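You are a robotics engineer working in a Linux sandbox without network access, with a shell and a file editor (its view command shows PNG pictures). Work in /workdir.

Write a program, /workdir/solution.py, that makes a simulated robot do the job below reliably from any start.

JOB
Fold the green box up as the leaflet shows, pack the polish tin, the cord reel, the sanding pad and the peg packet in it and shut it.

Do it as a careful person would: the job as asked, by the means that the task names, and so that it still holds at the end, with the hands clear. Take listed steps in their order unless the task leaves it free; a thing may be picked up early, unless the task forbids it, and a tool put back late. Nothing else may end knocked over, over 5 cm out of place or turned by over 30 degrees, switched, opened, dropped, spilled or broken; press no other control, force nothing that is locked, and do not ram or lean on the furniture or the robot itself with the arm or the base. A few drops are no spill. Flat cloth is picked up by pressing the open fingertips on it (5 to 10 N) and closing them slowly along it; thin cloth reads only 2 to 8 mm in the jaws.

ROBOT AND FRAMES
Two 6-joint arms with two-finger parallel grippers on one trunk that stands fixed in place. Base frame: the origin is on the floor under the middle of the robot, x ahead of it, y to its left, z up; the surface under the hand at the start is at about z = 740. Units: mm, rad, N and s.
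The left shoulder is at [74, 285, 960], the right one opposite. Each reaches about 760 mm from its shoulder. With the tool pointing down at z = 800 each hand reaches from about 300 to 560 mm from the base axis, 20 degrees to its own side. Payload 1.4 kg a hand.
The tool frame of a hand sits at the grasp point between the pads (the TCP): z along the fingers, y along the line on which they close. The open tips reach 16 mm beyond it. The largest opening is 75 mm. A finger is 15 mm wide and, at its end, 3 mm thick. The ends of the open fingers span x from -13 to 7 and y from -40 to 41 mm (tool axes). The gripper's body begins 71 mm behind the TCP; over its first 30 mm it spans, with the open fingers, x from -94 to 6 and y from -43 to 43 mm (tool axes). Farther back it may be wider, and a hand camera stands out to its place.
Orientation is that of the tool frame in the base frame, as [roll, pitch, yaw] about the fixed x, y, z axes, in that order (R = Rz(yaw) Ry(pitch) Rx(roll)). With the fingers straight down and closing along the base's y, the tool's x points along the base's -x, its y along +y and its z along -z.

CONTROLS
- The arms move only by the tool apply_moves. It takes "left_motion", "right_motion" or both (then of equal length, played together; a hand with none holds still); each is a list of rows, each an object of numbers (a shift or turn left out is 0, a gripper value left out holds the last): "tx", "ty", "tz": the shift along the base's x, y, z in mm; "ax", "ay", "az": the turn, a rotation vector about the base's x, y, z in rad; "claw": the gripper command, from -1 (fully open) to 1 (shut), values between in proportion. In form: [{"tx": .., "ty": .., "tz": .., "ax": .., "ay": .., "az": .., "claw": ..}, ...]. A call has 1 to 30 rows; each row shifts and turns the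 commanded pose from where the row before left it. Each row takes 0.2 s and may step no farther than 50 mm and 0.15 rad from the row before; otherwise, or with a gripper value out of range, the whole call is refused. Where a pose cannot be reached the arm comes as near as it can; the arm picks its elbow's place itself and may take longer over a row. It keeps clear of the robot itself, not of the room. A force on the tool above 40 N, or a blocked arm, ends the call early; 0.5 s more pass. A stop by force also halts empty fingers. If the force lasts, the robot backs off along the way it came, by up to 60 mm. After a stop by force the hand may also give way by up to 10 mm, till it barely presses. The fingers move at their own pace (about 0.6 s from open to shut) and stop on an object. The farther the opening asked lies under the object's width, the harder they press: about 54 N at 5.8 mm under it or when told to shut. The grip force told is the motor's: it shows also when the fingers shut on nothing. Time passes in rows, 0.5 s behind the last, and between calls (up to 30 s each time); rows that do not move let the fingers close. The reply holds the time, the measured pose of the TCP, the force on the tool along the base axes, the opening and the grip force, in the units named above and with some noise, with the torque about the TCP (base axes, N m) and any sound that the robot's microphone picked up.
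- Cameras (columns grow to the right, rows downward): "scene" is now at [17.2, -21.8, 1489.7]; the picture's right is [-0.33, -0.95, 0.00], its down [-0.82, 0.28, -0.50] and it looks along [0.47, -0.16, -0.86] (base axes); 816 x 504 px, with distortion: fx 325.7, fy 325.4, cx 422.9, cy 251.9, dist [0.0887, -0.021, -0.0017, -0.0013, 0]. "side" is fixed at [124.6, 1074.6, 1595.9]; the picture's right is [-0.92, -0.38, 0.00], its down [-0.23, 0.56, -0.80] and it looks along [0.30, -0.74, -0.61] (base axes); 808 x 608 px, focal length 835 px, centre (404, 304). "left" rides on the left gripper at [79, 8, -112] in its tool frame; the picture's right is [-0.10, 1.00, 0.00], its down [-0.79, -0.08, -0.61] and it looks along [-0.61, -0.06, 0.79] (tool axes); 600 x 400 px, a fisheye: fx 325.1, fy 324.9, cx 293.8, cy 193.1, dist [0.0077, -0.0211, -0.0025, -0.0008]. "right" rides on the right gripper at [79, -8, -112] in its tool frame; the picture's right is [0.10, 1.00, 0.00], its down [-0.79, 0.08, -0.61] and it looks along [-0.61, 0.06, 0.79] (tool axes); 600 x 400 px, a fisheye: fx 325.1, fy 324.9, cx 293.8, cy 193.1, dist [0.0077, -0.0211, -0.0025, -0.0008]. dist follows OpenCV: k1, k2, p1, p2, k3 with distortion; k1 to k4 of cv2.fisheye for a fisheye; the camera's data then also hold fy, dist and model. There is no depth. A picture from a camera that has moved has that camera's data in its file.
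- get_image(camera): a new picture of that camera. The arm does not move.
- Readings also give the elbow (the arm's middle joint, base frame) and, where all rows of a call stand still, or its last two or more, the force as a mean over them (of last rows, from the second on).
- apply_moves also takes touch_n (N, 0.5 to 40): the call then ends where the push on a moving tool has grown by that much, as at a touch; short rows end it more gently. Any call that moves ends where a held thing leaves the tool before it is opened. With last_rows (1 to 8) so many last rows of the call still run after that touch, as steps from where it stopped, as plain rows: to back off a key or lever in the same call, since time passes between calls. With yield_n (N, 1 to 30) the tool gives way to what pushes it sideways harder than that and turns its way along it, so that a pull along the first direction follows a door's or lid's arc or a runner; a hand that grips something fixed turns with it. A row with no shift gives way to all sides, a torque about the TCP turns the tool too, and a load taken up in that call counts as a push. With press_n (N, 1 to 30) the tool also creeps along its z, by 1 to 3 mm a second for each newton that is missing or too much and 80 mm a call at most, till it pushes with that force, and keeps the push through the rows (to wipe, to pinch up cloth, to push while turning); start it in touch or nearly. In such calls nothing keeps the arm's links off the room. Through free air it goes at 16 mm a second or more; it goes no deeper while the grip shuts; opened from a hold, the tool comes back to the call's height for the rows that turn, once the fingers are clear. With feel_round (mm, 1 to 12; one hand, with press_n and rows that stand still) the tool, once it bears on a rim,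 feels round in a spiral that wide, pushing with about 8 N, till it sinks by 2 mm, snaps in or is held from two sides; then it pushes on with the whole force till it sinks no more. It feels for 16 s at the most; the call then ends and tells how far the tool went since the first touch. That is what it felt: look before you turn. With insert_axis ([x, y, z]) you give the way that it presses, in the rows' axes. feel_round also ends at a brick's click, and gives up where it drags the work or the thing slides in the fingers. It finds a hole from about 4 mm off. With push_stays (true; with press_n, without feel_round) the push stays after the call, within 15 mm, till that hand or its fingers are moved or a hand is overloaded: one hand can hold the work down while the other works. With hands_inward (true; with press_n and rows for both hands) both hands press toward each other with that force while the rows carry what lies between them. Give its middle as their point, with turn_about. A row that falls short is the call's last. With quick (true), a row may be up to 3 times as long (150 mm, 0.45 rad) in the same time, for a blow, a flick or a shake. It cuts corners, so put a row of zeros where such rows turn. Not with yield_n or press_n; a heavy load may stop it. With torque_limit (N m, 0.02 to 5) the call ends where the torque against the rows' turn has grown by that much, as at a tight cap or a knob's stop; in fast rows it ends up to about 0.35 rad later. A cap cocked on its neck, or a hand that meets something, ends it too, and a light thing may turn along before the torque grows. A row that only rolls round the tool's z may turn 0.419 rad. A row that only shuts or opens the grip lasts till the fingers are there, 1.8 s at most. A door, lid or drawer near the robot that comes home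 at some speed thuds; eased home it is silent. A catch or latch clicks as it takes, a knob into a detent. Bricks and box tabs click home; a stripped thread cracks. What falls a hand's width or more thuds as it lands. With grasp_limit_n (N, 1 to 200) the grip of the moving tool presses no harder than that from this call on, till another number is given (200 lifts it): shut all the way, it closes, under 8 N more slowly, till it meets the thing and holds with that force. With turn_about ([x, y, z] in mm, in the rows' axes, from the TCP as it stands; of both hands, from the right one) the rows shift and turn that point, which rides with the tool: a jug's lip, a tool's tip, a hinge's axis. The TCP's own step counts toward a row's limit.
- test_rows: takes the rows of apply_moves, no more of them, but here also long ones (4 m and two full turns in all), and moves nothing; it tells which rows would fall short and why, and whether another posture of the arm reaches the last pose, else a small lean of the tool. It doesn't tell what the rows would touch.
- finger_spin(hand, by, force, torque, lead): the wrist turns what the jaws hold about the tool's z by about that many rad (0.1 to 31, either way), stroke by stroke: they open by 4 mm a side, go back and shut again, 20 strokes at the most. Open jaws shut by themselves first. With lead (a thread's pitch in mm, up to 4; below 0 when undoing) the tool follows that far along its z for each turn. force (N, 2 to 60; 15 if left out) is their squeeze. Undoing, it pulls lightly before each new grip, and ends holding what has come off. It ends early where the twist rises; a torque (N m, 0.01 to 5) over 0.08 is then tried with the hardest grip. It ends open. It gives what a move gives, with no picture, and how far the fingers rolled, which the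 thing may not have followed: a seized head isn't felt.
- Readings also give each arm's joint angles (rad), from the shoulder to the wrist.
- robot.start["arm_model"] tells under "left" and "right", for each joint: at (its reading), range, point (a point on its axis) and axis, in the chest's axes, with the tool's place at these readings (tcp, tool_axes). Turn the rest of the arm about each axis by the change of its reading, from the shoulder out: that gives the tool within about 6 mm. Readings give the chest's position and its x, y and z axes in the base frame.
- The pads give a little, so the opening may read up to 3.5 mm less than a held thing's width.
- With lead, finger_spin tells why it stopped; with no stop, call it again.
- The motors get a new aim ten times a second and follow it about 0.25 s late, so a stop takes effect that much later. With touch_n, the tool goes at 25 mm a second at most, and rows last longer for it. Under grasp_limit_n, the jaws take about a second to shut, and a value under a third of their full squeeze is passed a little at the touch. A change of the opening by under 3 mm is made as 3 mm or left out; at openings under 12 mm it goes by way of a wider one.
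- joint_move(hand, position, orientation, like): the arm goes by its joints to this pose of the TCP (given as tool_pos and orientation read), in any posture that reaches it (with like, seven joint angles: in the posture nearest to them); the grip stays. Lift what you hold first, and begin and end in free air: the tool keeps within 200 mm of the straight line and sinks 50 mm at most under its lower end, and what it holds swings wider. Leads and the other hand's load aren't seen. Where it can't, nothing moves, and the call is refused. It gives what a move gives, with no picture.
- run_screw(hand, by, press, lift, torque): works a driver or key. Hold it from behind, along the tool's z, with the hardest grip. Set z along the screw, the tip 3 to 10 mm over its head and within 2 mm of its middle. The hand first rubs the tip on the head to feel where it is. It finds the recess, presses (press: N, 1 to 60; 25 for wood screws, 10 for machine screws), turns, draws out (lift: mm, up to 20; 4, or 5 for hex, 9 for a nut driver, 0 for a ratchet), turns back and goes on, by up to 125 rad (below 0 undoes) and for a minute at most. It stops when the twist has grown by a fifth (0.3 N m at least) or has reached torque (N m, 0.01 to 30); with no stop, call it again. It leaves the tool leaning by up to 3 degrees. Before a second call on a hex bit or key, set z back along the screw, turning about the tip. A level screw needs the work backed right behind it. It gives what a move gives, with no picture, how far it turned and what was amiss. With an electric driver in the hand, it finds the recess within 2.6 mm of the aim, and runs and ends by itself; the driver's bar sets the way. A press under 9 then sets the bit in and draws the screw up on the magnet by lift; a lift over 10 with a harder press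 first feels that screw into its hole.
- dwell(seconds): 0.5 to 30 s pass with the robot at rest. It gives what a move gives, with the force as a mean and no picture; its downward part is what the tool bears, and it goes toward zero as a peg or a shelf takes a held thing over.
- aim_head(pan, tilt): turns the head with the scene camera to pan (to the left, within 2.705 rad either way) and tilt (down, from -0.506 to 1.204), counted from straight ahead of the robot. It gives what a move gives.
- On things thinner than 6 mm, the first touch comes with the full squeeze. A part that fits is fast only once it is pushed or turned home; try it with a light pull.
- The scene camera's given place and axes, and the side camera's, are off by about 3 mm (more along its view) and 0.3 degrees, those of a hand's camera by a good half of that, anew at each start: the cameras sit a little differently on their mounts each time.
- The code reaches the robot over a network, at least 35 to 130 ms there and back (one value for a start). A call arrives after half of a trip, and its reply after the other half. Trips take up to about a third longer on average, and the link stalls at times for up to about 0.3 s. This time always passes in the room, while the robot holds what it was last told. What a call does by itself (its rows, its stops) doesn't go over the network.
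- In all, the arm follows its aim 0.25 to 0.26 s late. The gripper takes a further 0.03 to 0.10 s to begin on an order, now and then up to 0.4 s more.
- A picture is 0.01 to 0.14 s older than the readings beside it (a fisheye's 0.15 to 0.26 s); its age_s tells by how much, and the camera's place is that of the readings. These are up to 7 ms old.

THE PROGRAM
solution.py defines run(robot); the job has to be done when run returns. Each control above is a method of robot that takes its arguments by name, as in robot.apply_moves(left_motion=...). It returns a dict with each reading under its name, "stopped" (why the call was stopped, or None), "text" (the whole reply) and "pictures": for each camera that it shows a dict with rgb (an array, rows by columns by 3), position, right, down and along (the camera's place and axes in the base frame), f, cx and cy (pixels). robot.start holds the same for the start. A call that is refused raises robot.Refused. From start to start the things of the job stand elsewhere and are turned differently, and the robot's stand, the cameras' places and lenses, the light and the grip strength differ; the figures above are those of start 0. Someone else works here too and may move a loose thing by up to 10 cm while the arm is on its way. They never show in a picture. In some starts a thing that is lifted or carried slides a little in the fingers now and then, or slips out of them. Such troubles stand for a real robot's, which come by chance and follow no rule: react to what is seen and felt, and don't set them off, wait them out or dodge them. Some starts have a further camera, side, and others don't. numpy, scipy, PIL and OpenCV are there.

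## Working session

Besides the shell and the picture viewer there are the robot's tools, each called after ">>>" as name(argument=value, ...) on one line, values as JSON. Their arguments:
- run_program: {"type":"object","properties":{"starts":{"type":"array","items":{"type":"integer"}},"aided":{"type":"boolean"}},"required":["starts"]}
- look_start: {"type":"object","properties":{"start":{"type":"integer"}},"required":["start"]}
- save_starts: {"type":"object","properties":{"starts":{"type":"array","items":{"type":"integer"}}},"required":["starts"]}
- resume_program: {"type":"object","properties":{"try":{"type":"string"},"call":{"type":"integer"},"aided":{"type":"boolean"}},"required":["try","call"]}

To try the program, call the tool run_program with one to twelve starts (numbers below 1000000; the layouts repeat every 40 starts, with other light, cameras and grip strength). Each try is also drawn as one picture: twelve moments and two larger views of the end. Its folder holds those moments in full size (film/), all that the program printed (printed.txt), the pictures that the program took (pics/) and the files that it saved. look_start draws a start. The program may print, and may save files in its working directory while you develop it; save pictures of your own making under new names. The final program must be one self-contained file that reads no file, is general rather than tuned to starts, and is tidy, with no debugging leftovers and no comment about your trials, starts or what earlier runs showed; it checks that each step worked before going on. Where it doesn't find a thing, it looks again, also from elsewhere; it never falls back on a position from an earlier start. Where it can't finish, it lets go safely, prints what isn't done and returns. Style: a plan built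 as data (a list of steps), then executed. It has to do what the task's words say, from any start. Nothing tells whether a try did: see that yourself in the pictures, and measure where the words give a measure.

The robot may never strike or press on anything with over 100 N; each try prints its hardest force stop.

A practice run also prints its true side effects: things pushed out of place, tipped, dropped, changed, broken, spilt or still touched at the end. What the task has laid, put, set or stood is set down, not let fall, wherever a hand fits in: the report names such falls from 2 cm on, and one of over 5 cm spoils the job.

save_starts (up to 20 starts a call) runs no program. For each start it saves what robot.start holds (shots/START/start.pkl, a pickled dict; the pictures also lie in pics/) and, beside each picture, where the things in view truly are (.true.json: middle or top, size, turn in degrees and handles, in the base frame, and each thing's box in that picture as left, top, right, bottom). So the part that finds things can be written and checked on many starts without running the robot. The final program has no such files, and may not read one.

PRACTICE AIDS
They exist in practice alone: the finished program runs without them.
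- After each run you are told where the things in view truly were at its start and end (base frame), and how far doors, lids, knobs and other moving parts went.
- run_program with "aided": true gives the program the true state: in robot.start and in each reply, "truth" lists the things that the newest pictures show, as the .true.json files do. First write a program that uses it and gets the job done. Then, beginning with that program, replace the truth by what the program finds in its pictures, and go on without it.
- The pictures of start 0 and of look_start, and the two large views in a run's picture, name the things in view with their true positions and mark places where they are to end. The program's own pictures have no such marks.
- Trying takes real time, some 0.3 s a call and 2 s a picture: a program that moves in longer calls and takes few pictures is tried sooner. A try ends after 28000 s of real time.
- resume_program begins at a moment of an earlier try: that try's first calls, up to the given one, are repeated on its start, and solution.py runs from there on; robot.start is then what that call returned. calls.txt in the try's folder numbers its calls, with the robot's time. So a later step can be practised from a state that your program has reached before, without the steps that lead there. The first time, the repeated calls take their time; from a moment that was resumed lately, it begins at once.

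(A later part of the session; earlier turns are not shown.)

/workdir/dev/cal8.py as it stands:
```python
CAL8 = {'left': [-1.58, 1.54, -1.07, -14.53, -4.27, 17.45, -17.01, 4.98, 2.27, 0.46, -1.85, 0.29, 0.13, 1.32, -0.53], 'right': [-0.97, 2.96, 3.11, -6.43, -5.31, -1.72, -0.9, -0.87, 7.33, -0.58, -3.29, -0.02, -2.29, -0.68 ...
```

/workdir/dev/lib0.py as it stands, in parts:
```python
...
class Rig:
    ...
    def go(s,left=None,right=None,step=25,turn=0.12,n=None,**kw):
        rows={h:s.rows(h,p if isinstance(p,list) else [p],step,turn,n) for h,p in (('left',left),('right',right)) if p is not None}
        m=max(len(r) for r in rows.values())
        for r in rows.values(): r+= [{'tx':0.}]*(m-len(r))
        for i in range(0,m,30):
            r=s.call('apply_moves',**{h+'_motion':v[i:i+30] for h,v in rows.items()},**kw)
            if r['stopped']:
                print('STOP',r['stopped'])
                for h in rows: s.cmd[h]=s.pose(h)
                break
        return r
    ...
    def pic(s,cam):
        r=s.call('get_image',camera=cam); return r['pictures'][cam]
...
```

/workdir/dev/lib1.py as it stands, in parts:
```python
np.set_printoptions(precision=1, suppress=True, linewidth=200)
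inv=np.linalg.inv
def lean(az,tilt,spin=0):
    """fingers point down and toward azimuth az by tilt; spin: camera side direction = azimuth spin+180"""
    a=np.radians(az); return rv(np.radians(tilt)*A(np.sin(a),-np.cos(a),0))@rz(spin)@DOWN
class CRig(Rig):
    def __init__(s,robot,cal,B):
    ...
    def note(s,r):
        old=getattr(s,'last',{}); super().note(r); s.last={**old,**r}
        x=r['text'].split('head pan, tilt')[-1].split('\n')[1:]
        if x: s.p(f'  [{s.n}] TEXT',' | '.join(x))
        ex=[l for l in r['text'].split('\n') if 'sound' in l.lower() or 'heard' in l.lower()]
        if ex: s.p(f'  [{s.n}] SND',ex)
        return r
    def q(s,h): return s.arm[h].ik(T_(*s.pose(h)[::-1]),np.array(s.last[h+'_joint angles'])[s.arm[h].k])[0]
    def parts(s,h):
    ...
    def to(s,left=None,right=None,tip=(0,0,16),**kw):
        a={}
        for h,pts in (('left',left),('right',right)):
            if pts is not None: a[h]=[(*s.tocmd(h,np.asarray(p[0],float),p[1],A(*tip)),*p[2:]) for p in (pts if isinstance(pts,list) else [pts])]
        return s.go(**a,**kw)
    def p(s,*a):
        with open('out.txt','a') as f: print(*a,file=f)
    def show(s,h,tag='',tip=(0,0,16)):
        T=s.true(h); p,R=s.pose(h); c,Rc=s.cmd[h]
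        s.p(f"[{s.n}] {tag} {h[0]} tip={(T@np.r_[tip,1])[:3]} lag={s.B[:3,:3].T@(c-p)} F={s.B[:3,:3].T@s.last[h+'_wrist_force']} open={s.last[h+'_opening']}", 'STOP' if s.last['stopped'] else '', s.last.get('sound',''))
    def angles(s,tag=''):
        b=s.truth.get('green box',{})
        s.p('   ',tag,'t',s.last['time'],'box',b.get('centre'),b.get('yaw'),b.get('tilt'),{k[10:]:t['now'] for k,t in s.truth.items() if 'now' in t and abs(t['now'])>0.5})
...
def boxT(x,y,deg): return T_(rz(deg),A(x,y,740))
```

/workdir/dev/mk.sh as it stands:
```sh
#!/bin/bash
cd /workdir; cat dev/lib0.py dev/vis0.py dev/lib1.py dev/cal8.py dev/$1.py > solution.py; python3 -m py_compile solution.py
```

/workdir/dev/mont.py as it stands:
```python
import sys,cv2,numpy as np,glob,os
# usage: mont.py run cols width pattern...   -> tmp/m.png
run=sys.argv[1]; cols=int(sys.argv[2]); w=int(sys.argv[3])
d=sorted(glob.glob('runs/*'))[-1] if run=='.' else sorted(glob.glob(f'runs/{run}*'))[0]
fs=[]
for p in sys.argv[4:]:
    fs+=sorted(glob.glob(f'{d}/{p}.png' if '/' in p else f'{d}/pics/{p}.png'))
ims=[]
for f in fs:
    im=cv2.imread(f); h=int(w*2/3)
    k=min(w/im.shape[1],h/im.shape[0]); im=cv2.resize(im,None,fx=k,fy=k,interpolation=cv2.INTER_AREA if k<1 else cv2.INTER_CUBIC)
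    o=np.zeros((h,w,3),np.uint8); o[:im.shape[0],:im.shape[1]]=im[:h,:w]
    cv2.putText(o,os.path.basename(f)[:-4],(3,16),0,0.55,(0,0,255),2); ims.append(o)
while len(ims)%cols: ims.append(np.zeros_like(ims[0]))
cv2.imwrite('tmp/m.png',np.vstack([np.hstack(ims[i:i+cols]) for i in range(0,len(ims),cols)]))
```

```bash
cd /workdir; cat $(ls -d runs/* | tail -1)/out.txt | grep -v -e torque -e chest -e elbow -e gripper_f
```

```text
{'left': (array([271.4,  -0.3, 953. ]), array([[-1.,  0., -0.],
       [ 0.,  1.,  0.],
       [ 0.,  0., -1.]])), 'right': (array([ 278.2, -330.1,  982.9]), array([[-1., -0., -0.],
       [-0.,  1.,  0.],
       [ 0.,  0., -1.]]))}
[1]  r tip=[ -15.1 -111.6  103.3] lag=[ 37.5  60.2 -44.7] F=[-0.6 -0.2  0. ] open=0.0  
time: 2.8
left_tool_pos: [227.4, 7.5, 819.7]
left_orientation: [3.081, -0.033, 3.095]
left_wrist_force: [0.9, 0.2, 0.4]
left_opening: 0.0
left_joint angles: [0.953, 0.56, 0.0, 1.773, 0.876, 1.581, 0.906]
right_tool_pos: [373.7, -149.0, 856.9]
right_orientation: [3.047, 0.377, -1.977]
right_wrist_force: [-0.6, -0.2, 0.0]
right_opening: 0.0
right_joint angles: [0.375, 0.318, 0.0, 1.95, 0.668, 1.239, -0.771]
right hand out of reach, approached as far as the arm can: row 11 (row 11: the arm would meet the other arm; short by 13.0 mm and 0.07 rad)
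left joints allow a turn about the tool's z of: [3.142, -1.047]
right joints allow a turn about the tool's z of: [2.967, -1.222]
head pan, tilt: [-0.024, 0.977]
{'left': (array([229.8,   8.4, 818.2]), array([[-1. ,  0. , -0. ],
       [ 0. ,  1. ,  0.1],
       [ 0. ,  0.1, -1. ]])), 'right': (array([408.3, -87. , 812.2]), array([[ 0. , -1. , -0. ],
       [-0.9, -0. ,  0.5],
       [-0.5,  0. , -0.9]]))} [179.2  28.8 -88.1]
[2]  r tip=[ -14.9 -111.7  103.4] lag=[ 37.4  60.3 -44.8] F=[-0.7 -0.7  0.4] open=0.0  
[3]  r tip=[ 20.1 -51.3  59.1] lag=[-0.2  1.3  0.9] F=[-4.4 -1.7  0.7] open=0.0  
time: 5.7
left_tool_pos: [227.4, 7.5, 819.6]
left_orientation: [3.081, -0.033, 3.095]
left_wrist_force: [0.2, 0.3, 0.5]
left_opening: 0.0
left_joint angles: [0.953, 0.56, 0.0, 1.773, 0.876, 1.581, 0.906]
right_tool_pos: [408.5, -88.3, 811.3]
right_orientation: [3.121, 0.503, -1.538]
right_wrist_force: [-4.3, -1.9, 0.7]
right_opening: 0.0
right_joint angles: [0.449, 0.571, 0.0, 1.789, 0.585, 1.105, -1.114]
right joints allow a turn about the tool's z of: [3.316, -0.873]
head pan, tilt: [-0.024, 0.977]
```

```bash
cd /workdir; python3 - <<'E'
s=open('dev/lib1.py').read()
a=s.index("        x=r['text'].split('head pan"); b=s.index("        return r\n    def q")
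s=s[:a]+"""        for l in r['text'].split('\\n'):
            if not any(l.startswith(k) for k in KNOWN): s.p(f'  [{s.n}] TEXT',l[:200])
"""+s[b:]
s=s.replace("inv=np.linalg.inv\n","inv=np.linalg.inv\nKNOWN=('time:','left_','right_','chest','head pan','left joints allow','right joints allow','taken')\n")
open('dev/lib1.py','w').write(s)
s=open('dev/lib0.py').read()
s=s.replace("if r['stopped']:\n                print('STOP',r['stopped'])","if r['stopped'] or 'out of reach' in r['text']:")
open('dev/lib0.py','w').write(s)
E
cat > dev/e3.py <<'E'
def run(robot):
    g=CRig(robot,CAL8,boxT(384,-27,2.8))
    # right holds the base; left lifts the near side by its edge
    Rr=lean(90,35,90)
    Rl=lean(-60,20,0)
    g.to(left=((-160,60,60),Rl,1),step=40)
    g.to(right=((20,-50,60),Rr,1),step=40)
    for z in (15,6,3,0,-3,-6,-9):
        g.to(right=((20,-50,z),Rr),left=((-150,50,max(z,-1)),Rl),step=10); g.show('right',z); g.show('left',z)
    for u in (-146,-143,-140):
        g.to(left=((u,50,-1),Rl)); g.show('left',u)
    g.pic('left'); g.angles()
    for a in (5,10,20,35,50,70,90):
        r=43; g.to(left=((-86.5-10-r*np.cos(np.radians(a)),50,r*np.sin(np.radians(a))-1),Rl),step=4); g.show('left',a); g.pic('right'); g.angles()
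    g.to(left=((-160,50,60),Rl)); g.pic('side'); g.angles()
    g.to(right=((20,-50,60),Rr))
E
dev/mk.sh e3; cat > dev/o.sh <<'E'
#!/bin/bash
cd /workdir; d=$(ls -d runs/* | tail -1); cat $d/out.txt | cut -c1-260; grep -A12 Traceback $d/printed.txt
E
chmod +x dev/o.sh
```

```text
(no output)
```

>>> run_program(starts=[8], aided=true)

```text
start 8: the program ran to its end; ended at 24 s after 30 calls; force stops 0; side effects: none; picture: runs/008_start8/film.png
truly, at the start (base frame, mm): green box middle [384.0, -27.0, 741.0], turned 3.0 degrees; polish tin middle [382.0, -286.0, 750.0], turned 178.0 degrees; green box inside top [384.0, -25.0, 743.0], turned 3.0 degrees; cord reel middle [547.0, -278.0, 751.0], turned 79.0 degrees; sanding pad middle [291.0, -368.0, 750.0], turned -25.0 degrees; peg packet middle [245.0, -227.0, 750.0], turned 78.0 degrees; green box left side middle [274.0, -32.0, 741.0], turned to 0.0 degrees (shut 90.0, open 0.0); green box left back ear middle [269.0, 78.0, 741.0], turned to 0.0 degrees (shut 90.0, open 0.0); green box left front ear middle [280.0, -145.0, 741.0], turned to -0.0 degrees (shut 90.0, open 0.0); green box back wall middle [379.0, 84.0, 741.0], turned to -0.0 degrees (shut 90.0, open 0.0); green box front wall middle [390.0, -138.0, 741.0], turned to -0.0 degrees (shut 90.0, open 0.0); green box wall top middle [391.0, -165.0, 741.0], turned to -0.0 degrees (shut 90.0, open 0.0); green box left lid wing middle [273.0, 187.0, 741.0], turned to 0.0 degrees (shut 90.0, open 0.0); green box inner wall middle [393.0, -192.0, 741.0], turned to 0.0 degrees (shut 90.0, open 0.0); green box right side middle [495.0, -21.0, 741.0], turned to 0.0 degrees (shut 90.0, open 0.0); green box lid middle [374.0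, 189.0, 741.0], turned to 0.0 degrees (shut 90.0, open 0.0)
truly, at the end (base frame, mm): green box middle [385.0, -25.0, 742.0], turned 3.0 degrees; polish tin middle [382.0, -286.0, 750.0], turned 178.0 degrees; green box inside top [385.0, -23.0, 743.0], turned 3.0 degrees; cord reel middle [547.0, -278.0, 751.0], turned 79.0 degrees; sanding pad middle [291.0, -368.0, 750.0], turned -25.0 degrees; peg packet middle [245.0, -227.0, 750.0], turned 78.0 degrees; green box front wall middle [391.0, -136.0, 742.0], turned to 0.0 degrees (shut 90.0, open 0.0); green box wall top middle [392.0, -163.0, 742.0], turned to -0.0 degrees (shut 90.0, open 0.0); green box left side middle [275.0, -31.0, 742.0], turned to 0.0 degrees (shut 90.0, open 0.0); green box inner wall middle [394.0, -190.0, 742.0], turned to -0.0 degrees (shut 90.0, open 0.0); green box left back ear middle [269.0, 79.0, 742.0], turned to 0.0 degrees (shut 90.0, open 0.0); green box right front ear middle [501.0, -132.0, 742.0], turned to 0.0 degrees (shut 90.0, open 0.0); green box right side middle [496.0, -20.0, 742.0], turned to 0.0 degrees (shut 90.0, open 0.0); green box left front ear middle [281.0, -143.0, 742.0], turned to 0.0 degrees (shut 90.0, open 0.0); green box back wall middle [380.0, 85.0, 742.0], turned to -0.0 degrees (shut 90.0, open 0.0); green box left lid wing middle [274.0, 189.0, 742.0], turned to 0.0 degrees (shut 90.0, open 0.0)
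truly, parts that move: green box left side turns from 90 (shut) to 0 (open) degrees: 0 at the start, 0 to 0 on the way, 0 at the end; green box left back ear turns from 90 (shut) to 0 (open) degrees: 0 at the start, 0 to 0 on the way, 0 at the end; green box left front ear turns from 90 (shut) to 0 (open) degrees: -0 at the start, -0 to -0 on the way, 0 at the end; green box back wall turns from 90 (shut) to 0 (open) degrees: -0 at the start, -0 to -0 on the way, -0 at the end; green box front wall turns from 90 (shut) to 0 (open) degrees: -0 at the start, -0 to -0 on the way, 0 at the end; green box wall top turns from 90 (shut) to 0 (open) degrees: -0 at the start, -0 to -0 on the way, -0 at the end; green box left lid wing turns from 90 (shut) to 0 (open) degrees: 0 at the start, 0 to 0 on the way, 0 at the end; green box inner wall turns from 90 (shut) to 0 (open) degrees: 0 at the start, 0 to 0 on the way, -0 at the end
```

```bash
cd /workdir; dev/o.sh;  python3 dev/mont.py . 3 500 '0[1-9]*'
```

```text
  [3] TEXT left hand out of reach, approached as far as the arm can: row 5 (row 5: the arm would meet the robot's body; short by 10.0 mm and 0.0 rad)
[3] 15 r tip=[ 22.  -51.2  15.3] lag=[0. 0. 0.] F=[ 0.4 -0.7  0.8] open=0.0  
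[3] 15 l tip=[-155.    53.1   24.9] lag=[0. 0. 0.] F=[-0.6  1.3  2. ] open=0.0  
  [4] TEXT left hand out of reach, approached as far as the arm can: row 1 (row 1: the arm would meet the robot's body; short by 10.0 mm and 0.0 rad)
[4] 6 r tip=[ 20.9 -50.4   7.2] lag=[0. 0. 0.] F=[-0.5 -0.2  1.3] open=0.0  
[4] 6 l tip=[-154.6   53.1   24.7] lag=[0. 0. 0.] F=[-1.2  0.4  0.3] open=0.0  
  [5] TEXT left hand out of reach, approached as far as the arm can: row 1 (row 1: the arm would meet the robot's body; short by 7.0 mm and 0.0 rad)
[5] 3 r tip=[ 20.9 -50.4   6.9] lag=[0. 0. 0.] F=[ 0.7 -0.5  3.6] open=0.0  
[5] 3 l tip=[-154.5   53.1   24.7] lag=[0. 0. 0.] F=[-0.2  0.   1. ] open=0.0  
  [6] TEXT left hand out of reach, approached as far as the arm can: row 1 (row 1: the arm would meet the robot's body; short by 8.0 mm and 0.0 rad)
[6] 0 r tip=[ 20.8 -50.1   6.6] lag=[0. 0. 0.] F=[-1.7 -2.8  7. ] open=0.0  
[6] 0 l tip=[-154.5   53.1   24.7] lag=[0. 0. 0.] F=[0.8 0.3 1.6] open=0.0  
  [7] TEXT left hand out of reach, approached as far as the arm can: row 1 (row 1: the arm would meet the robot's body; short by 9.0 mm and 0.0 rad)
[7] -3 r tip=[ 20.8 -50.    6.1] lag=[0. 0. 0.] F=[-5.1 -4.7 12.6] open=0.0  
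[7] -3 l tip=[-154.5   53.1   24.7] lag=[0. 0. 0.] F=[-1.1  0.8 -0.3] open=0.0  
  [8] TEXT left hand out of reach, approached as far as the arm can: row 1 (row 1: the arm would meet the robot's body; short by 9.0 mm and 0.0 rad)
[8] -6 r tip=[ 21.  -49.6   5.7] lag=[0. 0. 0.] F=[-5.5 -5.7 17.1] open=0.0  
[8] -6 l tip=[-154.5   53.1   24.7] lag=[0. 0. 0.] F=[-0.7  0.1  0.6] open=0.0  
  [9] TEXT left hand out of reach, approached as far as the arm can: row 1 (row 1: the arm would meet the robot's body; short by 9.0 mm and 0.0 rad)
[9] -9 r tip=[ 21.2 -49.6   5.4] lag=[0. 0. 0.] F=[-6.4 -7.5 20.5] open=0.0  
[9] -9 l tip=[-154.5   53.1   24.7] lag=[0. 0. 0.] F=[-1.1 -0.8  1.1] open=0.0  
  [10] TEXT left hand out of reach, approached as far as the arm can: row 1 (row 1: the arm would meet the robot's body; short by 13.0 mm and 0.0 rad)
[10] -146 l tip=[-154.5   53.1   24.7] lag=[0. 0. 0.] F=[-0.7 -0.6  0.8] open=0.0  
  [11] TEXT left hand out of reach, approached as far as the arm can: row 1 (row 1: the arm would meet the robot's body; short by 15.0 mm and 0.0 rad)
[11] -143 l tip=[-154.5   53.1   24.7] lag=[0. 0. 0.] F=[ 0.2  0.1 -0.1] open=0.0  
  [12] TEXT left hand out of reach, approached as far as the arm can: row 1 (row 1: the arm would meet the robot's body; short by 15.0 mm and 0.0 rad)
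[12] -140 l tip=[-154.5   53.1   24.7] lag=[0. 0. 0.] F=[-0.6  0.5  0.2] open=0.0  
     t 13.4 box [385.0, -26.0, 741.0] 3.0 0 {}
  [14] TEXT left hand out of reach, approached as far as the arm can: row 1 (row 1: the arm would meet the robot's body; short by 4.0 mm and 0.0 rad)
[14] 5 l tip=[-154.4   53.    24.6] lag=[0. 0. 0.] F=[-0.6 -0.3 -0.2] open=0.0  
     t 14.2 box [385.0, -26.0, 741.0] 3.0 0 {}
  [16] TEXT left hand out of reach, approached as far as the arm can: row 1 (row 1: the arm would meet the robot's body; short by 4.0 mm and 0.0 rad)
[16] 10 l tip=[-154.4   53.    24.6] lag=[0. 0. 0.] F=[-0.6  0.1  0.5] open=0.0  
     t 15.1 box [385.0, -26.0, 741.0] 3.0 0 {}
  [18] TEXT left hand out of reach, approached as far as the arm can: row 2 (row 2: the arm would meet the robot's body; short by 3.0 mm and 0.0 rad)
[18] 20 l tip=[-154.4   53.    24.6] lag=[0. 0. 0.] F=[-0.1  0.5  1. ] open=0.0  
     t 16.1 box [385.0, -26.0, 741.0] 3.0 0 {}
  [20] TEXT left hand out of reach, approached as far as the arm can: row 2 (row 2: the arm would meet the robot's body; short by 4.0 mm and 0.0 rad)
[20] 35 l tip=[-151.9   52.5   25. ] lag=[0. 0. 0.] F=[ 0.1  0.8 -0.1] open=0.0  
     t 17.1 box [385.0, -26.0, 741.0] 3.0 0 {}
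[22] 50 l tip=[-124.1   49.5   31.7] lag=[-0.   0.5  0.3] F=[-0.8  1.  -0.2] open=0.0  
     t 19.1 box [385.0, -25.0, 741.0] 3.0 0 {}
[24] 70 l tip=[-112.    49.2   39.2] lag=[0.8 0.8 0.3] F=[-1.5  1.6  0.1] open=0.0  
     t 20.6 box [385.0, -25.0, 741.0] 3.0 0 {}
[26] 90 l tip=[-96.4  50.2  42.7] lag=[-0.1 -0.3 -0.5] F=[-1.7  1.3 -0.9] open=0.0  
     t 22.0 box [385.0, -25.0, 741.0] 3.0 0 {}
     t 23.2 box [385.0, -25.0, 741.0] 3.0 0 {}
```

```bash
cd /workdir; cat > dev/e3.py <<'E'
def run(robot):
    g=CRig(robot,CAL8,boxT(384,-27,2.8))
    Rr=lean(90,35,90)
    Rl=lean(0,10,-90)
    g.to(left=((-145,50,60),Rl,1),step=40)
    g.to(right=((20,-50,60),Rr,1),step=40)
    for z in (15,6,3,0,-3):
        g.to(right=((20,-50,z),Rr),left=((-143,40,max(z,-2)),Rl),step=10); g.show('right',z); g.show('left',z)
    for u in (-137,-134,-131):
        g.to(left=((u,40,-2),Rl)); g.show('left',u)
    g.pic('left'); g.angles()
    for a in (5,10,20,35,50,70,90):
        r=44; g.to(left=((-86.5-r*np.cos(np.radians(a)),40,r*np.sin(np.radians(a))-1),Rl),step=4); g.show('left',a); g.pic('right'); g.angles()
    g.to(left=((-150,40,60),Rl)); g.pic('side'); g.angles()
    g.to(right=((20,-50,60),Rr))
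E
dev/mk.sh e3
```

```text
(no output)
```

>>> run_program(starts=[8], aided=true)

```text
start 8: the program ran to its end; ended at 25 s after 28 calls; force stops 0; side effects: none; picture: runs/009_start8/film.png
truly, at the start (base frame, mm): green box middle [384.0, -27.0, 741.0], turned 3.0 degrees; polish tin middle [382.0, -286.0, 750.0], turned 178.0 degrees; green box inside top [384.0, -25.0, 743.0], turned 3.0 degrees; cord reel middle [547.0, -278.0, 751.0], turned 79.0 degrees; sanding pad middle [291.0, -368.0, 750.0], turned -25.0 degrees; peg packet middle [245.0, -227.0, 750.0], turned 78.0 degrees; green box left side middle [274.0, -32.0, 741.0], turned to 0.0 degrees (shut 90.0, open 0.0); green box left back ear middle [269.0, 78.0, 741.0], turned to 0.0 degrees (shut 90.0, open 0.0); green box left front ear middle [280.0, -145.0, 741.0], turned to -0.0 degrees (shut 90.0, open 0.0); green box back wall middle [379.0, 84.0, 741.0], turned to -0.0 degrees (shut 90.0, open 0.0); green box front wall middle [390.0, -138.0, 741.0], turned to -0.0 degrees (shut 90.0, open 0.0); green box wall top middle [391.0, -165.0, 741.0], turned to -0.0 degrees (shut 90.0, open 0.0); green box left lid wing middle [273.0, 187.0, 741.0], turned to 0.0 degrees (shut 90.0, open 0.0); green box inner wall middle [393.0, -192.0, 741.0], turned to 0.0 degrees (shut 90.0, open 0.0); green box right side middle [495.0, -21.0, 741.0], turned to 0.0 degrees (shut 90.0, open 0.0); green box lid middle [374.0, 189.0, 741.0], turned to 0.0 degrees (shut 90.0, open 0.0)
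truly, at the end (base frame, mm): green box middle [385.0, -27.0, 741.0], turned 3.0 degrees; polish tin middle [382.0, -286.0, 750.0], turned 178.0 degrees; green box inside top [385.0, -25.0, 743.0], turned 3.0 degrees; cord reel middle [547.0, -278.0, 751.0], turned 79.0 degrees; sanding pad middle [291.0, -368.0, 750.0], turned -25.0 degrees; peg packet middle [245.0, -227.0, 750.0], turned 78.0 degrees; green box front wall middle [390.0, -137.0, 742.0], turned to 0.0 degrees (shut 90.0, open 0.0); green box left side middle [274.0, -32.0, 742.0], turned to 0.0 degrees (shut 90.0, open 0.0); green box wall top middle [392.0, -165.0, 742.0], turned to -0.0 degrees (shut 90.0, open 0.0); green box left back ear middle [269.0, 78.0, 742.0], turned to 0.0 degrees (shut 90.0, open 0.0); green box inner wall middle [393.0, -191.0, 742.0], turned to -0.0 degrees (shut 90.0, open 0.0); green box right front ear middle [501.0, -133.0, 742.0], turned to 0.0 degrees (shut 90.0, open 0.0); green box right side middle [495.0, -21.0, 742.0], turned to 0.0 degrees (shut 90.0, open 0.0); green box left front ear middle [280.0, -144.0, 742.0], turned to 0.0 degrees (shut 90.0, open 0.0); green box back wall middle [379.0, 84.0, 742.0], turned to 0.0 degrees (shut 90.0, open 0.0); green box left lid wing middle [274.0, 188.0, 742.0], turned to -0.0 degrees (shut 90.0, open 0.0)
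truly, parts that move: green box left side turns from 90 (shut) to 0 (open) degrees: 0 at the start, 0 to 0 on the way, 0 at the end; green box left back ear turns from 90 (shut) to 0 (open) degrees: 0 at the start, 0 to 0 on the way, 0 at the end; green box left front ear turns from 90 (shut) to 0 (open) degrees: -0 at the start, -0 to -0 on the way, 0 at the end; green box back wall turns from 90 (shut) to 0 (open) degrees: -0 at the start, -0 to -0 on the way, 0 at the end; green box front wall turns from 90 (shut) to 0 (open) degrees: -0 at the start, -0 to -0 on the way, 0 at the end; green box wall top turns from 90 (shut) to 0 (open) degrees: -0 at the start, -0 to -0 on the way, -0 at the end; green box left lid wing turns from 90 (shut) to 0 (open) degrees: 0 at the start, 0 to 0 on the way, -0 at the end; green box inner wall turns from 90 (shut) to 0 (open) degrees: 0 at the start, 0 to 0 on the way, -0 at the end
```

```bash
cd /workdir; dev/o.sh;  python3 dev/mont.py . 3 500 '0[1-9]*'
```

```text
[3] 15 r tip=[ 22.  -51.1  15.9] lag=[-2.   1.1 -0.9] F=[ 0.2 -0.9  1.4] open=0.0  
[3] 15 l tip=[-143.9   42.5   15.9] lag=[ 0.8 -2.6 -0.9] F=[-1.   3.1  0.9] open=0.0  
[4] 6 r tip=[ 21.8 -51.3   7. ] lag=[-1.7  1.3 -1. ] F=[ 0.1 -1.1  1.8] open=0.0  
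[4] 6 l tip=[-143.7   40.9    7.3] lag=[ 0.6 -1.  -1.2] F=[0.2 0.9 1. ] open=0.0  
[5] 3 r tip=[ 21.9 -51.3   6.8] lag=[-1.8  1.3 -3.9] F=[-1.2 -1.1  2.8] open=0.0  
[5] 3 l tip=[-143.7   41.     5. ] lag=[ 0.6 -1.  -1.9] F=[-0.2  2.3  1.2] open=0.0  
[6] 0 r tip=[ 21.9 -51.3   6.7] lag=[-1.8  1.3 -6.8] F=[-1.  -1.3  4.5] open=0.0  
[6] 0 l tip=[-142.8   39.7    3.1] lag=[-0.3  0.2 -3. ] F=[0.2 0.3 0.4] open=0.0  
[7] -3 r tip=[ 21.9 -51.3   6.6] lag=[-1.8  1.5 -9.6] F=[-1.8 -1.1  6.5] open=0.0  
[7] -3 l tip=[-143.3   40.2    0.4] lag=[ 0.3 -0.3 -2.3] F=[ 0.6  0.6 -0.3] open=0.0  
[8] -137 l tip=[-139.4   40.5   -0.4] lag=[ 2.2 -0.6 -1.6] F=[-0.7  0.6  0.9] open=0.0  
[9] -134 l tip=[-135.3   40.2   -0.8] lag=[ 1.2 -0.3 -1.2] F=[-0.5  1.2  1. ] open=0.0  
[10] -131 l tip=[-133.5   40.7   -1. ] lag=[ 2.4 -0.8 -1. ] F=[-1.2  1.   1.2] open=0.0  
     t 13.9 box [385.0, -27.0, 741.0] 3.0 0 {}
[12] 5 l tip=[-133.4   42.5    0.5] lag=[ 2.9 -2.4  2.2] F=[-0.2 -2.9 -1.5] open=0.0  
     t 14.9 box [385.0, -27.0, 741.0] 3.0 0 {}
[14] 10 l tip=[-133.    42.6    3.7] lag=[ 3.  -2.6  2.8] F=[-1.4  1.  -0.7] open=0.0  
     t 15.7 box [385.0, -27.0, 741.0] 3.0 0 {}
[16] 20 l tip=[-130.1   42.1   11.7] lag=[ 2.1 -2.   2.3] F=[-0.7  0.2 -0.5] open=0.0  
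     t 16.8 box [385.0, -27.0, 741.0] 3.0 0 {}
[18] 35 l tip=[-124.6   40.4   22.7] lag=[ 2.  -0.4  1.5] F=[ 1.7 -3.9 -1.5] open=0.0  
     t 18.0 box [385.0, -27.0, 741.0] 3.0 0 {}
[20] 50 l tip=[-117.5   42.4   30.3] lag=[ 2.6 -2.4  2.3] F=[-0.5 -0.1 -1.6] open=0.0  
     t 19.2 box [385.0, -27.0, 741.0] 3.0 0 {}
[22] 70 l tip=[-104.    41.2   39.1] lag=[ 2.4 -1.2  1.2] F=[-0.5  0.  -0.6] open=0.0  
     t 20.6 box [385.0, -27.0, 741.0] 3.0 0 {}
[24] 90 l tip=[-88.1  39.7  45.3] lag=[ 1.6  0.1 -2.2] F=[-1.2  1.1  1.1] open=0.0  
     t 22.1 box [385.0, -27.0, 741.0] 3.0 0 {}
     t 23.3 box [385.0, -27.0, 741.0] 3.0 0 {}
```

```bash
cd /workdir; cat > dev/e3.py <<'E'
def run(robot):
    g=CRig(robot,CAL8,boxT(384,-27,2.8))
    Rr=lean(90,35,90)
    g.to(left=((-145,50,60),lean(0,10,-90),1),step=40)
    g.to(right=((0,-50,60),Rr,1),step=40)
    g.to(right=((0,-50,-10),Rr),step=10); g.show('right')
    for tilt,z0,u1 in ((10,-6,-125),(10,-6,-120),(25,-6,-122)):
        Rl=lean(0,tilt,-90); g.p('---',tilt,z0,u1)
        g.to(left=((-145,40,30),Rl)); g.to(left=((-145,40,z0),Rl),step=10); g.show('left','down')
        g.to(left=((u1,40,z0),Rl),step=5); g.show('left','in'); g.pic('left'); g.angles()
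        for du,z in ((0,4),(1,10),(4,20)):
            g.to(left=((u1+du,40,z),Rl),step=3); g.show('left','up'); g.pic('left'); g.angles()
        g.to(left=((-150,40,25),Rl)); g.pic('left'); g.angles()
    g.to(right=((20,-50,60),Rr))
E
dev/mk.sh e3
```

```text
(no output)
```

>>> run_program(starts=[8], aided=true)

```text
start 8: the program ran to its end; ended at 37 s after 40 calls; force stops 0; side effects: none; picture: runs/010_start8/film.png
truly, at the start (base frame, mm): green box middle [384.0, -27.0, 741.0], turned 3.0 degrees; polish tin middle [382.0, -286.0, 750.0], turned 178.0 degrees; green box inside top [384.0, -25.0, 743.0], turned 3.0 degrees; cord reel middle [547.0, -278.0, 751.0], turned 79.0 degrees; sanding pad middle [291.0, -368.0, 750.0], turned -25.0 degrees; peg packet middle [245.0, -227.0, 750.0], turned 78.0 degrees; green box left side middle [274.0, -32.0, 741.0], turned to 0.0 degrees (shut 90.0, open 0.0); green box left back ear middle [269.0, 78.0, 741.0], turned to 0.0 degrees (shut 90.0, open 0.0); green box left front ear middle [280.0, -145.0, 741.0], turned to -0.0 degrees (shut 90.0, open 0.0); green box back wall middle [379.0, 84.0, 741.0], turned to -0.0 degrees (shut 90.0, open 0.0); green box front wall middle [390.0, -138.0, 741.0], turned to -0.0 degrees (shut 90.0, open 0.0); green box wall top middle [391.0, -165.0, 741.0], turned to -0.0 degrees (shut 90.0, open 0.0); green box left lid wing middle [273.0, 187.0, 741.0], turned to 0.0 degrees (shut 90.0, open 0.0); green box inner wall middle [393.0, -192.0, 741.0], turned to 0.0 degrees (shut 90.0, open 0.0); green box right side middle [495.0, -21.0, 741.0], turned to 0.0 degrees (shut 90.0, open 0.0); green box lid middle [374.0, 189.0, 741.0],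 turned to 0.0 degrees (shut 90.0, open 0.0)
truly, at the end (base frame, mm): green box middle [389.0, -23.0, 741.0], turned 2.0 degrees; polish tin middle [382.0, -286.0, 750.0], turned 178.0 degrees; green box inside top [389.0, -22.0, 743.0], turned 2.0 degrees; cord reel middle [547.0, -278.0, 751.0], turned 79.0 degrees; sanding pad middle [291.0, -368.0, 750.0], turned -25.0 degrees; peg packet middle [245.0, -227.0, 750.0], turned 78.0 degrees; green box left side middle [279.0, -27.0, 742.0], turned to 0.0 degrees (shut 90.0, open 0.0); green box front wall middle [393.0, -134.0, 742.0], turned to 0.0 degrees (shut 90.0, open 0.0); green box left back ear middle [275.0, 83.0, 742.0], turned to 0.0 degrees (shut 90.0, open 0.0); green box wall top middle [394.0, -161.0, 742.0], turned to -0.0 degrees (shut 90.0, open 0.0); green box inner wall middle [395.0, -188.0, 742.0], turned to -0.0 degrees (shut 90.0, open 0.0); green box right front ear middle [504.0, -132.0, 742.0], turned to 0.0 degrees (shut 90.0, open 0.0); green box right side middle [500.0, -20.0, 742.0], turned to 0.0 degrees (shut 90.0, open 0.0); green box left front ear middle [283.0, -139.0, 742.0], turned to 0.0 degrees (shut 90.0, open 0.0); green box back wall middle [386.0, 87.0, 741.0], turned to 0.0 degrees (shut 90.0, open 0.0); green box left lid wing middle [282.0, 193.0, 742.0], turned to 0.0 degrees (shut 90.0, open 0.0)
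truly, parts that move: green box left side turns from 90 (shut) to 0 (open) degrees: 0 at the start, 0 to 0.1 on the way, 0 at the end; green box left back ear turns from 90 (shut) to 0 (open) degrees: 0 at the start, 0 to 0 on the way, 0 at the end; green box left front ear turns from 90 (shut) to 0 (open) degrees: -0 at the start, -0 to -0 on the way, 0 at the end; green box back wall turns from 90 (shut) to 0 (open) degrees: -0 at the start, -0 to -0 on the way, 0 at the end; green box front wall turns from 90 (shut) to 0 (open) degrees: -0 at the start, -0 to -0 on the way, 0 at the end; green box wall top turns from 90 (shut) to 0 (open) degrees: -0 at the start, -0 to -0 on the way, -0 at the end; green box left lid wing turns from 90 (shut) to 0 (open) degrees: 0 at the start, 0 to 0 on the way, 0 at the end; green box inner wall turns from 90 (shut) to 0 (open) degrees: 0 at the start, 0 to 0 on the way, -0 at the end
```

```bash
cd /workdir; dev/o.sh; cat > dev/crop.py <<'E'
import sys,cv2,numpy as np,glob,os
# crop.py run cols scale x0 y0 x1 y1 patterns
run=sys.argv[1]; cols=int(sys.argv[2]); k=float(sys.argv[3]); x0,y0,x1,y1=map(int,sys.argv[4:8])
d=sorted(glob.glob('runs/*'))[-1] if run=='.' else sorted(glob.glob(f'runs/{run}*'))[0]
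ims=[]
for p in sys.argv[8:]:
  for f in sorted(glob.glob(f'{d}/{p}.png' if '/' in p else f'{d}/pics/{p}.png')):
    o=cv2.resize(cv2.imread(f)[y0:y1,x0:x1],None,fx=k,fy=k,interpolation=cv2.INTER_CUBIC)
    cv2.putText(o,os.path.basename(f)[:-4],(3,16),0,0.5,(0,0,255),2); ims.append(o)
while len(ims)%cols: ims.append(np.zeros_like(ims[0]))
cv2.imwrite('tmp/m.png',np.vstack([np.hstack(ims[i:i+cols]) for i in range(0,len(ims),cols)]))
E
python3 dev/crop.py . 5 2 220 90 370 200 '00[1-9]*' '0[1-9]*'
```

```text
[3]  r tip=[  3.1 -48.8   6.3] lag=[ -2.9  -0.9 -16.3] F=[-5.2 -3.  11.1] open=0.0  
--- 10 -6 -125
[5] down l tip=[-143.5   39.6   -1.5] lag=[-1.4  0.3 -4.4] F=[-2.3  3.3  4.5] open=0.0  
[6] in l tip=[-132.7   39.5   -1.2] lag=[ 7.1  0.2 -4.9] F=[-2.7  2.6  3.1] open=0.0  
     t 12.8 box [385.0, -26.0, 741.0] 3.0 0 {}
[8] up l tip=[-131.4   41.5    0.2] lag=[ 5.9 -1.6  3.6] F=[-1.6 -0.5 -0.9] open=0.0  
     t 14.2 box [386.0, -25.0, 741.0] 3.0 0 {}
[10] up l tip=[-128.3   40.     6.7] lag=[ 4.1 -0.1  3.3] F=[ 0.2 -1.  -0.7] open=0.0  
     t 15.4 box [386.0, -25.0, 741.0] 3.0 0 {}
[12] up l tip=[-125.1   40.3   18. ] lag=[ 3.8 -0.4  1.9] F=[-0.7 -1.  -0.3] open=0.0  
     t 16.9 box [386.0, -25.0, 741.0] 3.0 0 {}
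     t 17.9 box [386.0, -25.0, 741.0] 3.0 0 {}
--- 10 -6 -120
[17] down l tip=[-146.8   38.6   -1.2] lag=[ 1.7  1.2 -4.8] F=[-1.   0.   4.2] open=0.0  
[18] in l tip=[-134.1   38.3   -1.6] lag=[13.1  1.2 -4.7] F=[-3.5  2.   3.2] open=0.0  
     t 21.7 box [386.0, -25.0, 741.0] 3.0 0 {}
[20] up l tip=[-129.4   39.8    0.3] lag=[ 8.8 -0.   3.4] F=[-1.   0.  -0.4] open=0.0  
     t 23.1 box [388.0, -24.0, 741.0] 2.0 0 {}
[22] up l tip=[-123.1   39.7    6.3] lag=[3.8 0.2 3.7] F=[-0.1 -0.2 -0.2] open=0.0  
     t 24.3 box [388.0, -24.0, 741.0] 2.0 0 {}
[24] up l tip=[-120.2   39.6   17.4] lag=[4.  0.2 2.6] F=[-0.2  0.1 -0.9] open=0.0  
     t 25.7 box [388.0, -24.0, 741.0] 2.0 0 {}
     t 26.8 box [388.0, -24.0, 741.0] 2.0 0 {}
--- 25 -6 -122
  [29] TEXT left hand out of reach, approached as far as the arm can: row 4 (row 4: the arm would meet the robot's body; short by 4.0 mm and 0.0 rad)
[29] down l tip=[-143.    35.5    5.1] lag=[0. 0. 0.] F=[0.8 1.7 2.4] open=0.0  
[30] in l tip=[-136.5   36.2   -0.7] lag=[13.7  3.7 -5.8] F=[-6.7  1.6  8.9] open=0.0  
     t 30.9 box [388.0, -24.0, 741.0] 2.0 0 {}
[32] up l tip=[-128.2   41.4    0.1] lag=[ 5.8 -1.3  3.5] F=[-0.1  0.8  0.6] open=0.0  
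     t 32.3 box [389.0, -23.0, 741.0] 2.0 0 {}
[34] up l tip=[-128.4   42.5    0.4] lag=[ 6.9 -2.3  9.1] F=[-1.   0.  -1.4] open=0.0  
     t 33.6 box [389.0, -23.0, 741.0] 2.0 0 {}
[36] up l tip=[-125.3   43.7   10.2] lag=[ 6.8 -3.4  9.2] F=[-0.6  1.8  0.2] open=0.0  
     t 35.1 box [389.0, -23.0, 741.0] 2.0 0 {}
  [38] TEXT left hand out of reach, approached as far as the arm can: row 2 (row 2: the arm would meet the robot's body; short by 6.0 mm and 0.0 rad)
     t 36.1 box [389.0, -23.0, 741.0] 2.0 0 {}
```

View /workdir/tmp/m.png

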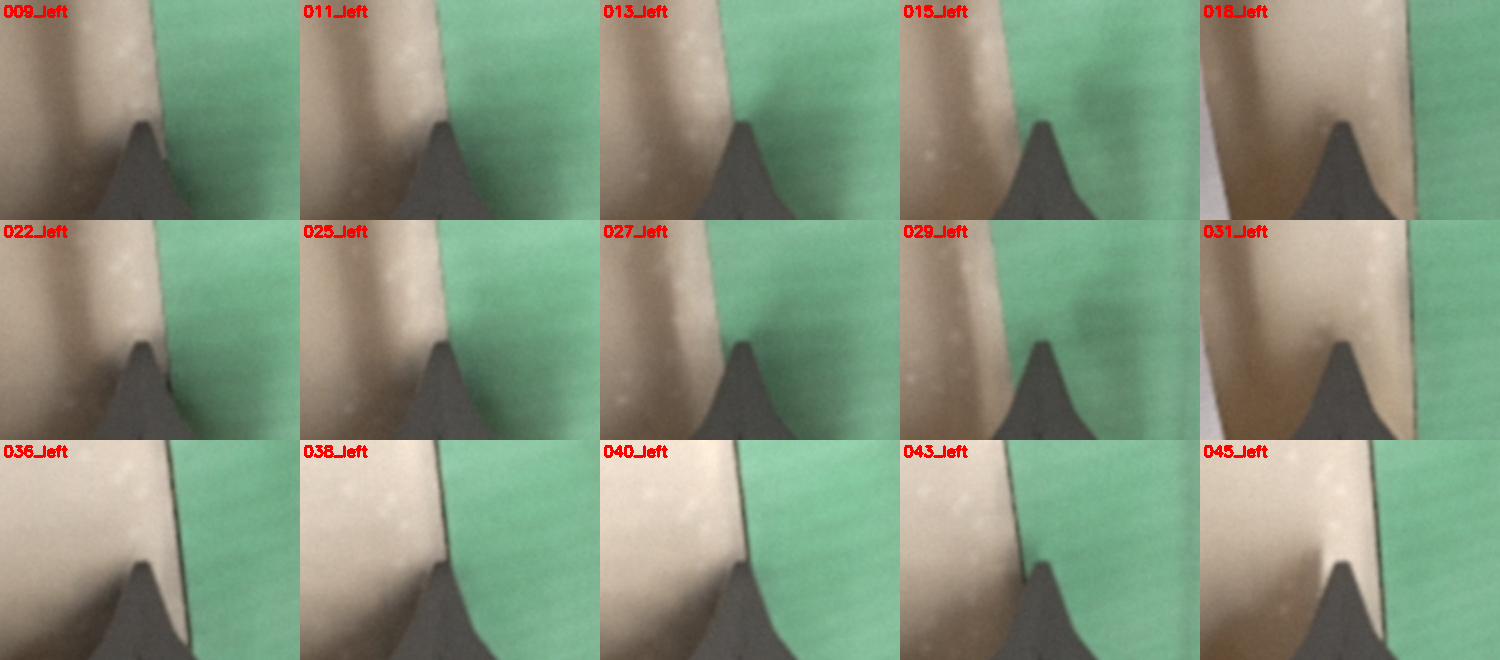

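```bash
cd /workdir; cat > dev/e3.py <<'E'
def run(robot):
    g=CRig(robot,CAL8,boxT(384,-27,2.8))
    Rr=lean(90,45,90)
    g.to(left=((0,400,80),lean(-90,30,0),1),step=40)
    g.to(right=((0,250,60),Rr,1),step=40)
    g.to(right=((0,250,-15),Rr),step=10); g.show('right')
    for tilt,op,z0,v1 in ((55,40,-2,322),(55,0,-2,322),(30,0,-2,315),(15,0,-2,310)):
        Rl=lean(-90,tilt,0); g.p('---',tilt,op,z0,v1)
        sg=-1 if Rl[2,1]>0 else 1
        tip=(0,sg*op/2,16)
        g.to(left=((0,350,30),Rl,1-op/37.5),tip=tip); g.to(left=((0,350,z0),Rl),step=10,tip=tip); g.show('left','down',tip)
        g.to(left=((0,v1,z0),Rl),step=5,tip=tip); g.show('left','in',tip); g.pic('left'); g.angles()
        for du,z in ((0,6),(0,13),(4,25)):
            g.to(left=((0,v1-du,z),Rl),step=3,tip=tip); g.show('left','up',tip); g.pic('left'); g.angles()
        g.to(left=((0,360,30),Rl),tip=tip); g.pic('left'); g.angles()
        if g.truth['green box lid flap']['now']>5: break
    g.to(right=((0,250,60),Rr))
E
dev/mk.sh e3
```

```text
(no output)
```

>>> run_program(starts=[8], aided=true)

```text
start 8: the program ran to its end; ended at 49 s after 52 calls; force stops 0; side effects: none; picture: runs/011_start8/film.png
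truly, at the start (base frame, mm): green box middle [384.0, -27.0, 741.0], turned 3.0 degrees; polish tin middle [382.0, -286.0, 750.0], turned 178.0 degrees; green box inside top [384.0, -25.0, 743.0], turned 3.0 degrees; cord reel middle [547.0, -278.0, 751.0], turned 79.0 degrees; sanding pad middle [291.0, -368.0, 750.0], turned -25.0 degrees; peg packet middle [245.0, -227.0, 750.0], turned 78.0 degrees; green box left side middle [274.0, -32.0, 741.0], turned to 0.0 degrees (shut 90.0, open 0.0); green box left back ear middle [269.0, 78.0, 741.0], turned to 0.0 degrees (shut 90.0, open 0.0); green box left front ear middle [280.0, -145.0, 741.0], turned to -0.0 degrees (shut 90.0, open 0.0); green box back wall middle [379.0, 84.0, 741.0], turned to -0.0 degrees (shut 90.0, open 0.0); green box front wall middle [390.0, -138.0, 741.0], turned to -0.0 degrees (shut 90.0, open 0.0); green box wall top middle [391.0, -165.0, 741.0], turned to -0.0 degrees (shut 90.0, open 0.0); green box left lid wing middle [273.0, 187.0, 741.0], turned to 0.0 degrees (shut 90.0, open 0.0); green box inner wall middle [393.0, -192.0, 741.0], turned to 0.0 degrees (shut 90.0, open 0.0); green box right side middle [495.0, -21.0, 741.0], turned to 0.0 degrees (shut 90.0, open 0.0); green box lid middle [374.0, 189.0, 741.0], turned to 0.0 degrees (shut 90.0, open 0.0)
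truly, at the end (base frame, mm): green box middle [389.0, -51.0, 742.0], turned 3.0 degrees; polish tin middle [382.0, -286.0, 750.0], turned 178.0 degrees; green box inside top [388.0, -50.0, 743.0], turned 3.0 degrees; cord reel middle [547.0, -278.0, 751.0], turned 79.0 degrees; sanding pad middle [291.0, -368.0, 750.0], turned -25.0 degrees; peg packet middle [245.0, -227.0, 750.0], turned 78.0 degrees; green box lid middle [376.0, 165.0, 741.0], turned to 0.0 degrees (shut 90.0, open 0.0); green box lid flap middle [371.0, 265.0, 742.0], turned to 0.2 degrees (shut 90.0, open 0.0); green box left lid wing middle [276.0, 162.0, 742.0], turned to 0.0 degrees (shut 90.0, open 0.0); green box right lid wing middle [477.0, 173.0, 742.0], turned to 0.0 degrees (shut 90.0, open 0.0); green box back wall middle [382.0, 59.0, 742.0], turned to -0.0 degrees (shut 90.0, open 0.0); green box left back ear middle [272.0, 52.0, 742.0], turned to 0.0 degrees (shut 90.0, open 0.0); green box right back ear middle [493.0, 65.0, 742.0], turned to 0.0 degrees (shut 90.0, open 0.0); green box left side middle [278.0, -58.0, 742.0], turned to 0.0 degrees (shut 90.0, open 0.0); green box right side middle [499.0, -45.0, 742.0], turned to 0.0 degrees (shut 90.0, open 0.0); box leaflet middle [723.0, 206.0, 873.0], turned -97.0 degrees
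truly, parts that move: green box left side turns from 90 (shut) to 0 (open) degrees: 0 at the start, 0 to 0 on the way, 0 at the end; green box left back ear turns from 90 (shut) to 0 (open) degrees: 0 at the start, 0 to 0 on the way, 0 at the end; green box left front ear turns from 90 (shut) to 0 (open) degrees: -0 at the start, -0 to -0 on the way, -0 at the end; green box back wall turns from 90 (shut) to 0 (open) degrees: -0 at the start, -0 to -0 on the way, -0 at the end; green box front wall turns from 90 (shut) to 0 (open) degrees: -0 at the start, -0 to -0 on the way, -0 at the end; green box wall top turns from 90 (shut) to 0 (open) degrees: -0 at the start, -0 to -0 on the way, -0 at the end; green box left lid wing turns from 90 (shut) to 0 (open) degrees: 0 at the start, 0 to 0 on the way, 0 at the end; green box inner wall turns from 90 (shut) to 0 (open) degrees: 0 at the start, 0 to 0 on the way, 0 at the end
```

```bash
cd /workdir; dev/o.sh; python3 dev/crop.py . 5 1.5 170 90 410 220 '00[1-9]*' '0[1-9]*'
```

```text
[3]  r tip=[ 11.  262.2   8.9] lag=[-10.8 -11.4 -23.2] F=[-1.4 -2.3  3.3] open=0.0  
--- 55 40 -2 322
[5] down l tip=[ -0.4 350.5   1.4] lag=[ 0.4 -0.4 -3.3] F=[-1.1 -0.   1.5] open=39.9  
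[6] in l tip=[ -1.5 323.8   1.2] lag=[ 1.1 -1.8 -3.3] F=[0.8 2.7 0.2] open=39.9  
     t 13.3 box [388.0, -43.0, 742.0] 3.0 0 {}
[8] up l tip=[ -0.1 323.    4.8] lag=[-0.  -1.1  1.1] F=[ 2.7  1.8 -0.6] open=39.9  
     t 14.5 box [388.0, -43.0, 742.0] 3.0 0 {}
[10] up l tip=[ -0.3 323.1  11.1] lag=[ 0.3 -1.1  1.9] F=[ 3.7  1.3 -2.7] open=39.9  
     t 15.7 box [388.0, -43.0, 742.0] 3.0 0 {}
[12] up l tip=[ -1.2 318.7  23.7] lag=[ 1.2 -0.7  1.2] F=[ 1.3  0.7 -2. ] open=39.9  
     t 17.3 box [388.0, -43.0, 742.0] 3.0 0 {}
     t 18.4 box [388.0, -43.0, 742.0] 3.0 0 {}
--- 55 0 -2 322
[17] down l tip=[ -1.  349.6   0.5] lag=[ 0.9  0.3 -2.5] F=[-1.2 -0.5  2. ] open=0.0  
[18] in l tip=[  2.9 329.1   0.6] lag=[-2.7 -6.8 -2.6] F=[ 1.6  1.6 -0.6] open=0.0  
     t 22.9 box [388.0, -43.0, 742.0] 3.0 0 {}
[20] up l tip=[ -1.  323.3   2.7] lag=[ 1.  -1.3  3.2] F=[ 1.   1.8 -2.3] open=0.0  
     t 24.1 box [388.0, -43.0, 742.0] 3.0 0 {}
[22] up l tip=[ -1.3 323.2  10. ] lag=[ 1.3 -1.2  2.8] F=[ 0.4  0.7 -3. ] open=0.0  
     t 25.3 box [388.0, -43.0, 742.0] 3.0 0 {}
[24] up l tip=[ -0.9 320.1  22.4] lag=[ 0.9 -2.   2.5] F=[ 0.8  1.1 -0.5] open=0.0  
     t 26.9 box [388.0, -43.0, 742.0] 3.0 0 {}
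     t 27.9 box [388.0, -43.0, 742.0] 3.0 0 {}
--- 30 0 -2 315
[29] down l tip=[  1.3 349.9   0.4] lag=[-1.2  0.1 -2.3] F=[-0.4 -0.2  0.6] open=0.0  
[30] in l tip=[  2.9 323.5   0.1] lag=[-2.6 -8.  -2.1] F=[-0.6  3.6 -1.2] open=0.0  
     t 32.7 box [388.0, -44.0, 741.0] 3.0 0 {}
[32] up l tip=[ -1.  317.8   4. ] lag=[ 1.1 -2.7  1.9] F=[-3.3  0.4  0.9] open=0.0  
     t 33.9 box [388.0, -46.0, 742.0] 3.0 0 {}
[34] up l tip=[ -1.9 317.4  10.1] lag=[ 1.9 -2.3  2.7] F=[-0.2 -0.6 -1.6] open=0.0  
     t 35.1 box [388.0, -46.0, 742.0] 3.0 0 {}
[36] up l tip=[ -2.2 312.8  22.8] lag=[ 2.2 -1.7  2.1] F=[-0.2  0.9 -1. ] open=0.0  
     t 36.8 box [388.0, -46.0, 742.0] 3.0 0 {}
     t 37.9 box [388.0, -46.0, 742.0] 3.0 0 {}
--- 15 0 -2 310
[41] down l tip=[  0.3 350.2   0.8] lag=[-0.3 -0.2 -2.8] F=[ 0.1 -1.1  0.7] open=0.0  
[42] in l tip=[  0.3 319.   -1.4] lag=[-0.3 -8.5 -0.7] F=[1.3 2.3 2.2] open=0.0  
     t 42.7 box [388.0, -48.0, 742.0] 3.0 0 {}
[44] up l tip=[ -0.5 312.4   3.7] lag=[ 0.5 -2.2  2.1] F=[ 1.2  0.8 -0.1] open=0.0  
     t 43.9 box [389.0, -51.0, 742.0] 3.0 0 {}
[46] up l tip=[ -1.1 311.7  10.1] lag=[ 1.1 -1.6  2.7] F=[ 2.3  1.4 -2.1] open=0.0  
     t 45.1 box [389.0, -51.0, 742.0] 3.0 0 {}
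[48] up l tip=[ -2.4 307.2  22.1] lag=[ 2.3 -1.2  2.7] F=[ 0.2  1.4 -0.3] open=0.0  
     t 46.8 box [389.0, -51.0, 742.0] 3.0 0 {}
     t 48.0 box [389.0, -51.0, 742.0] 3.0 0 {}
```

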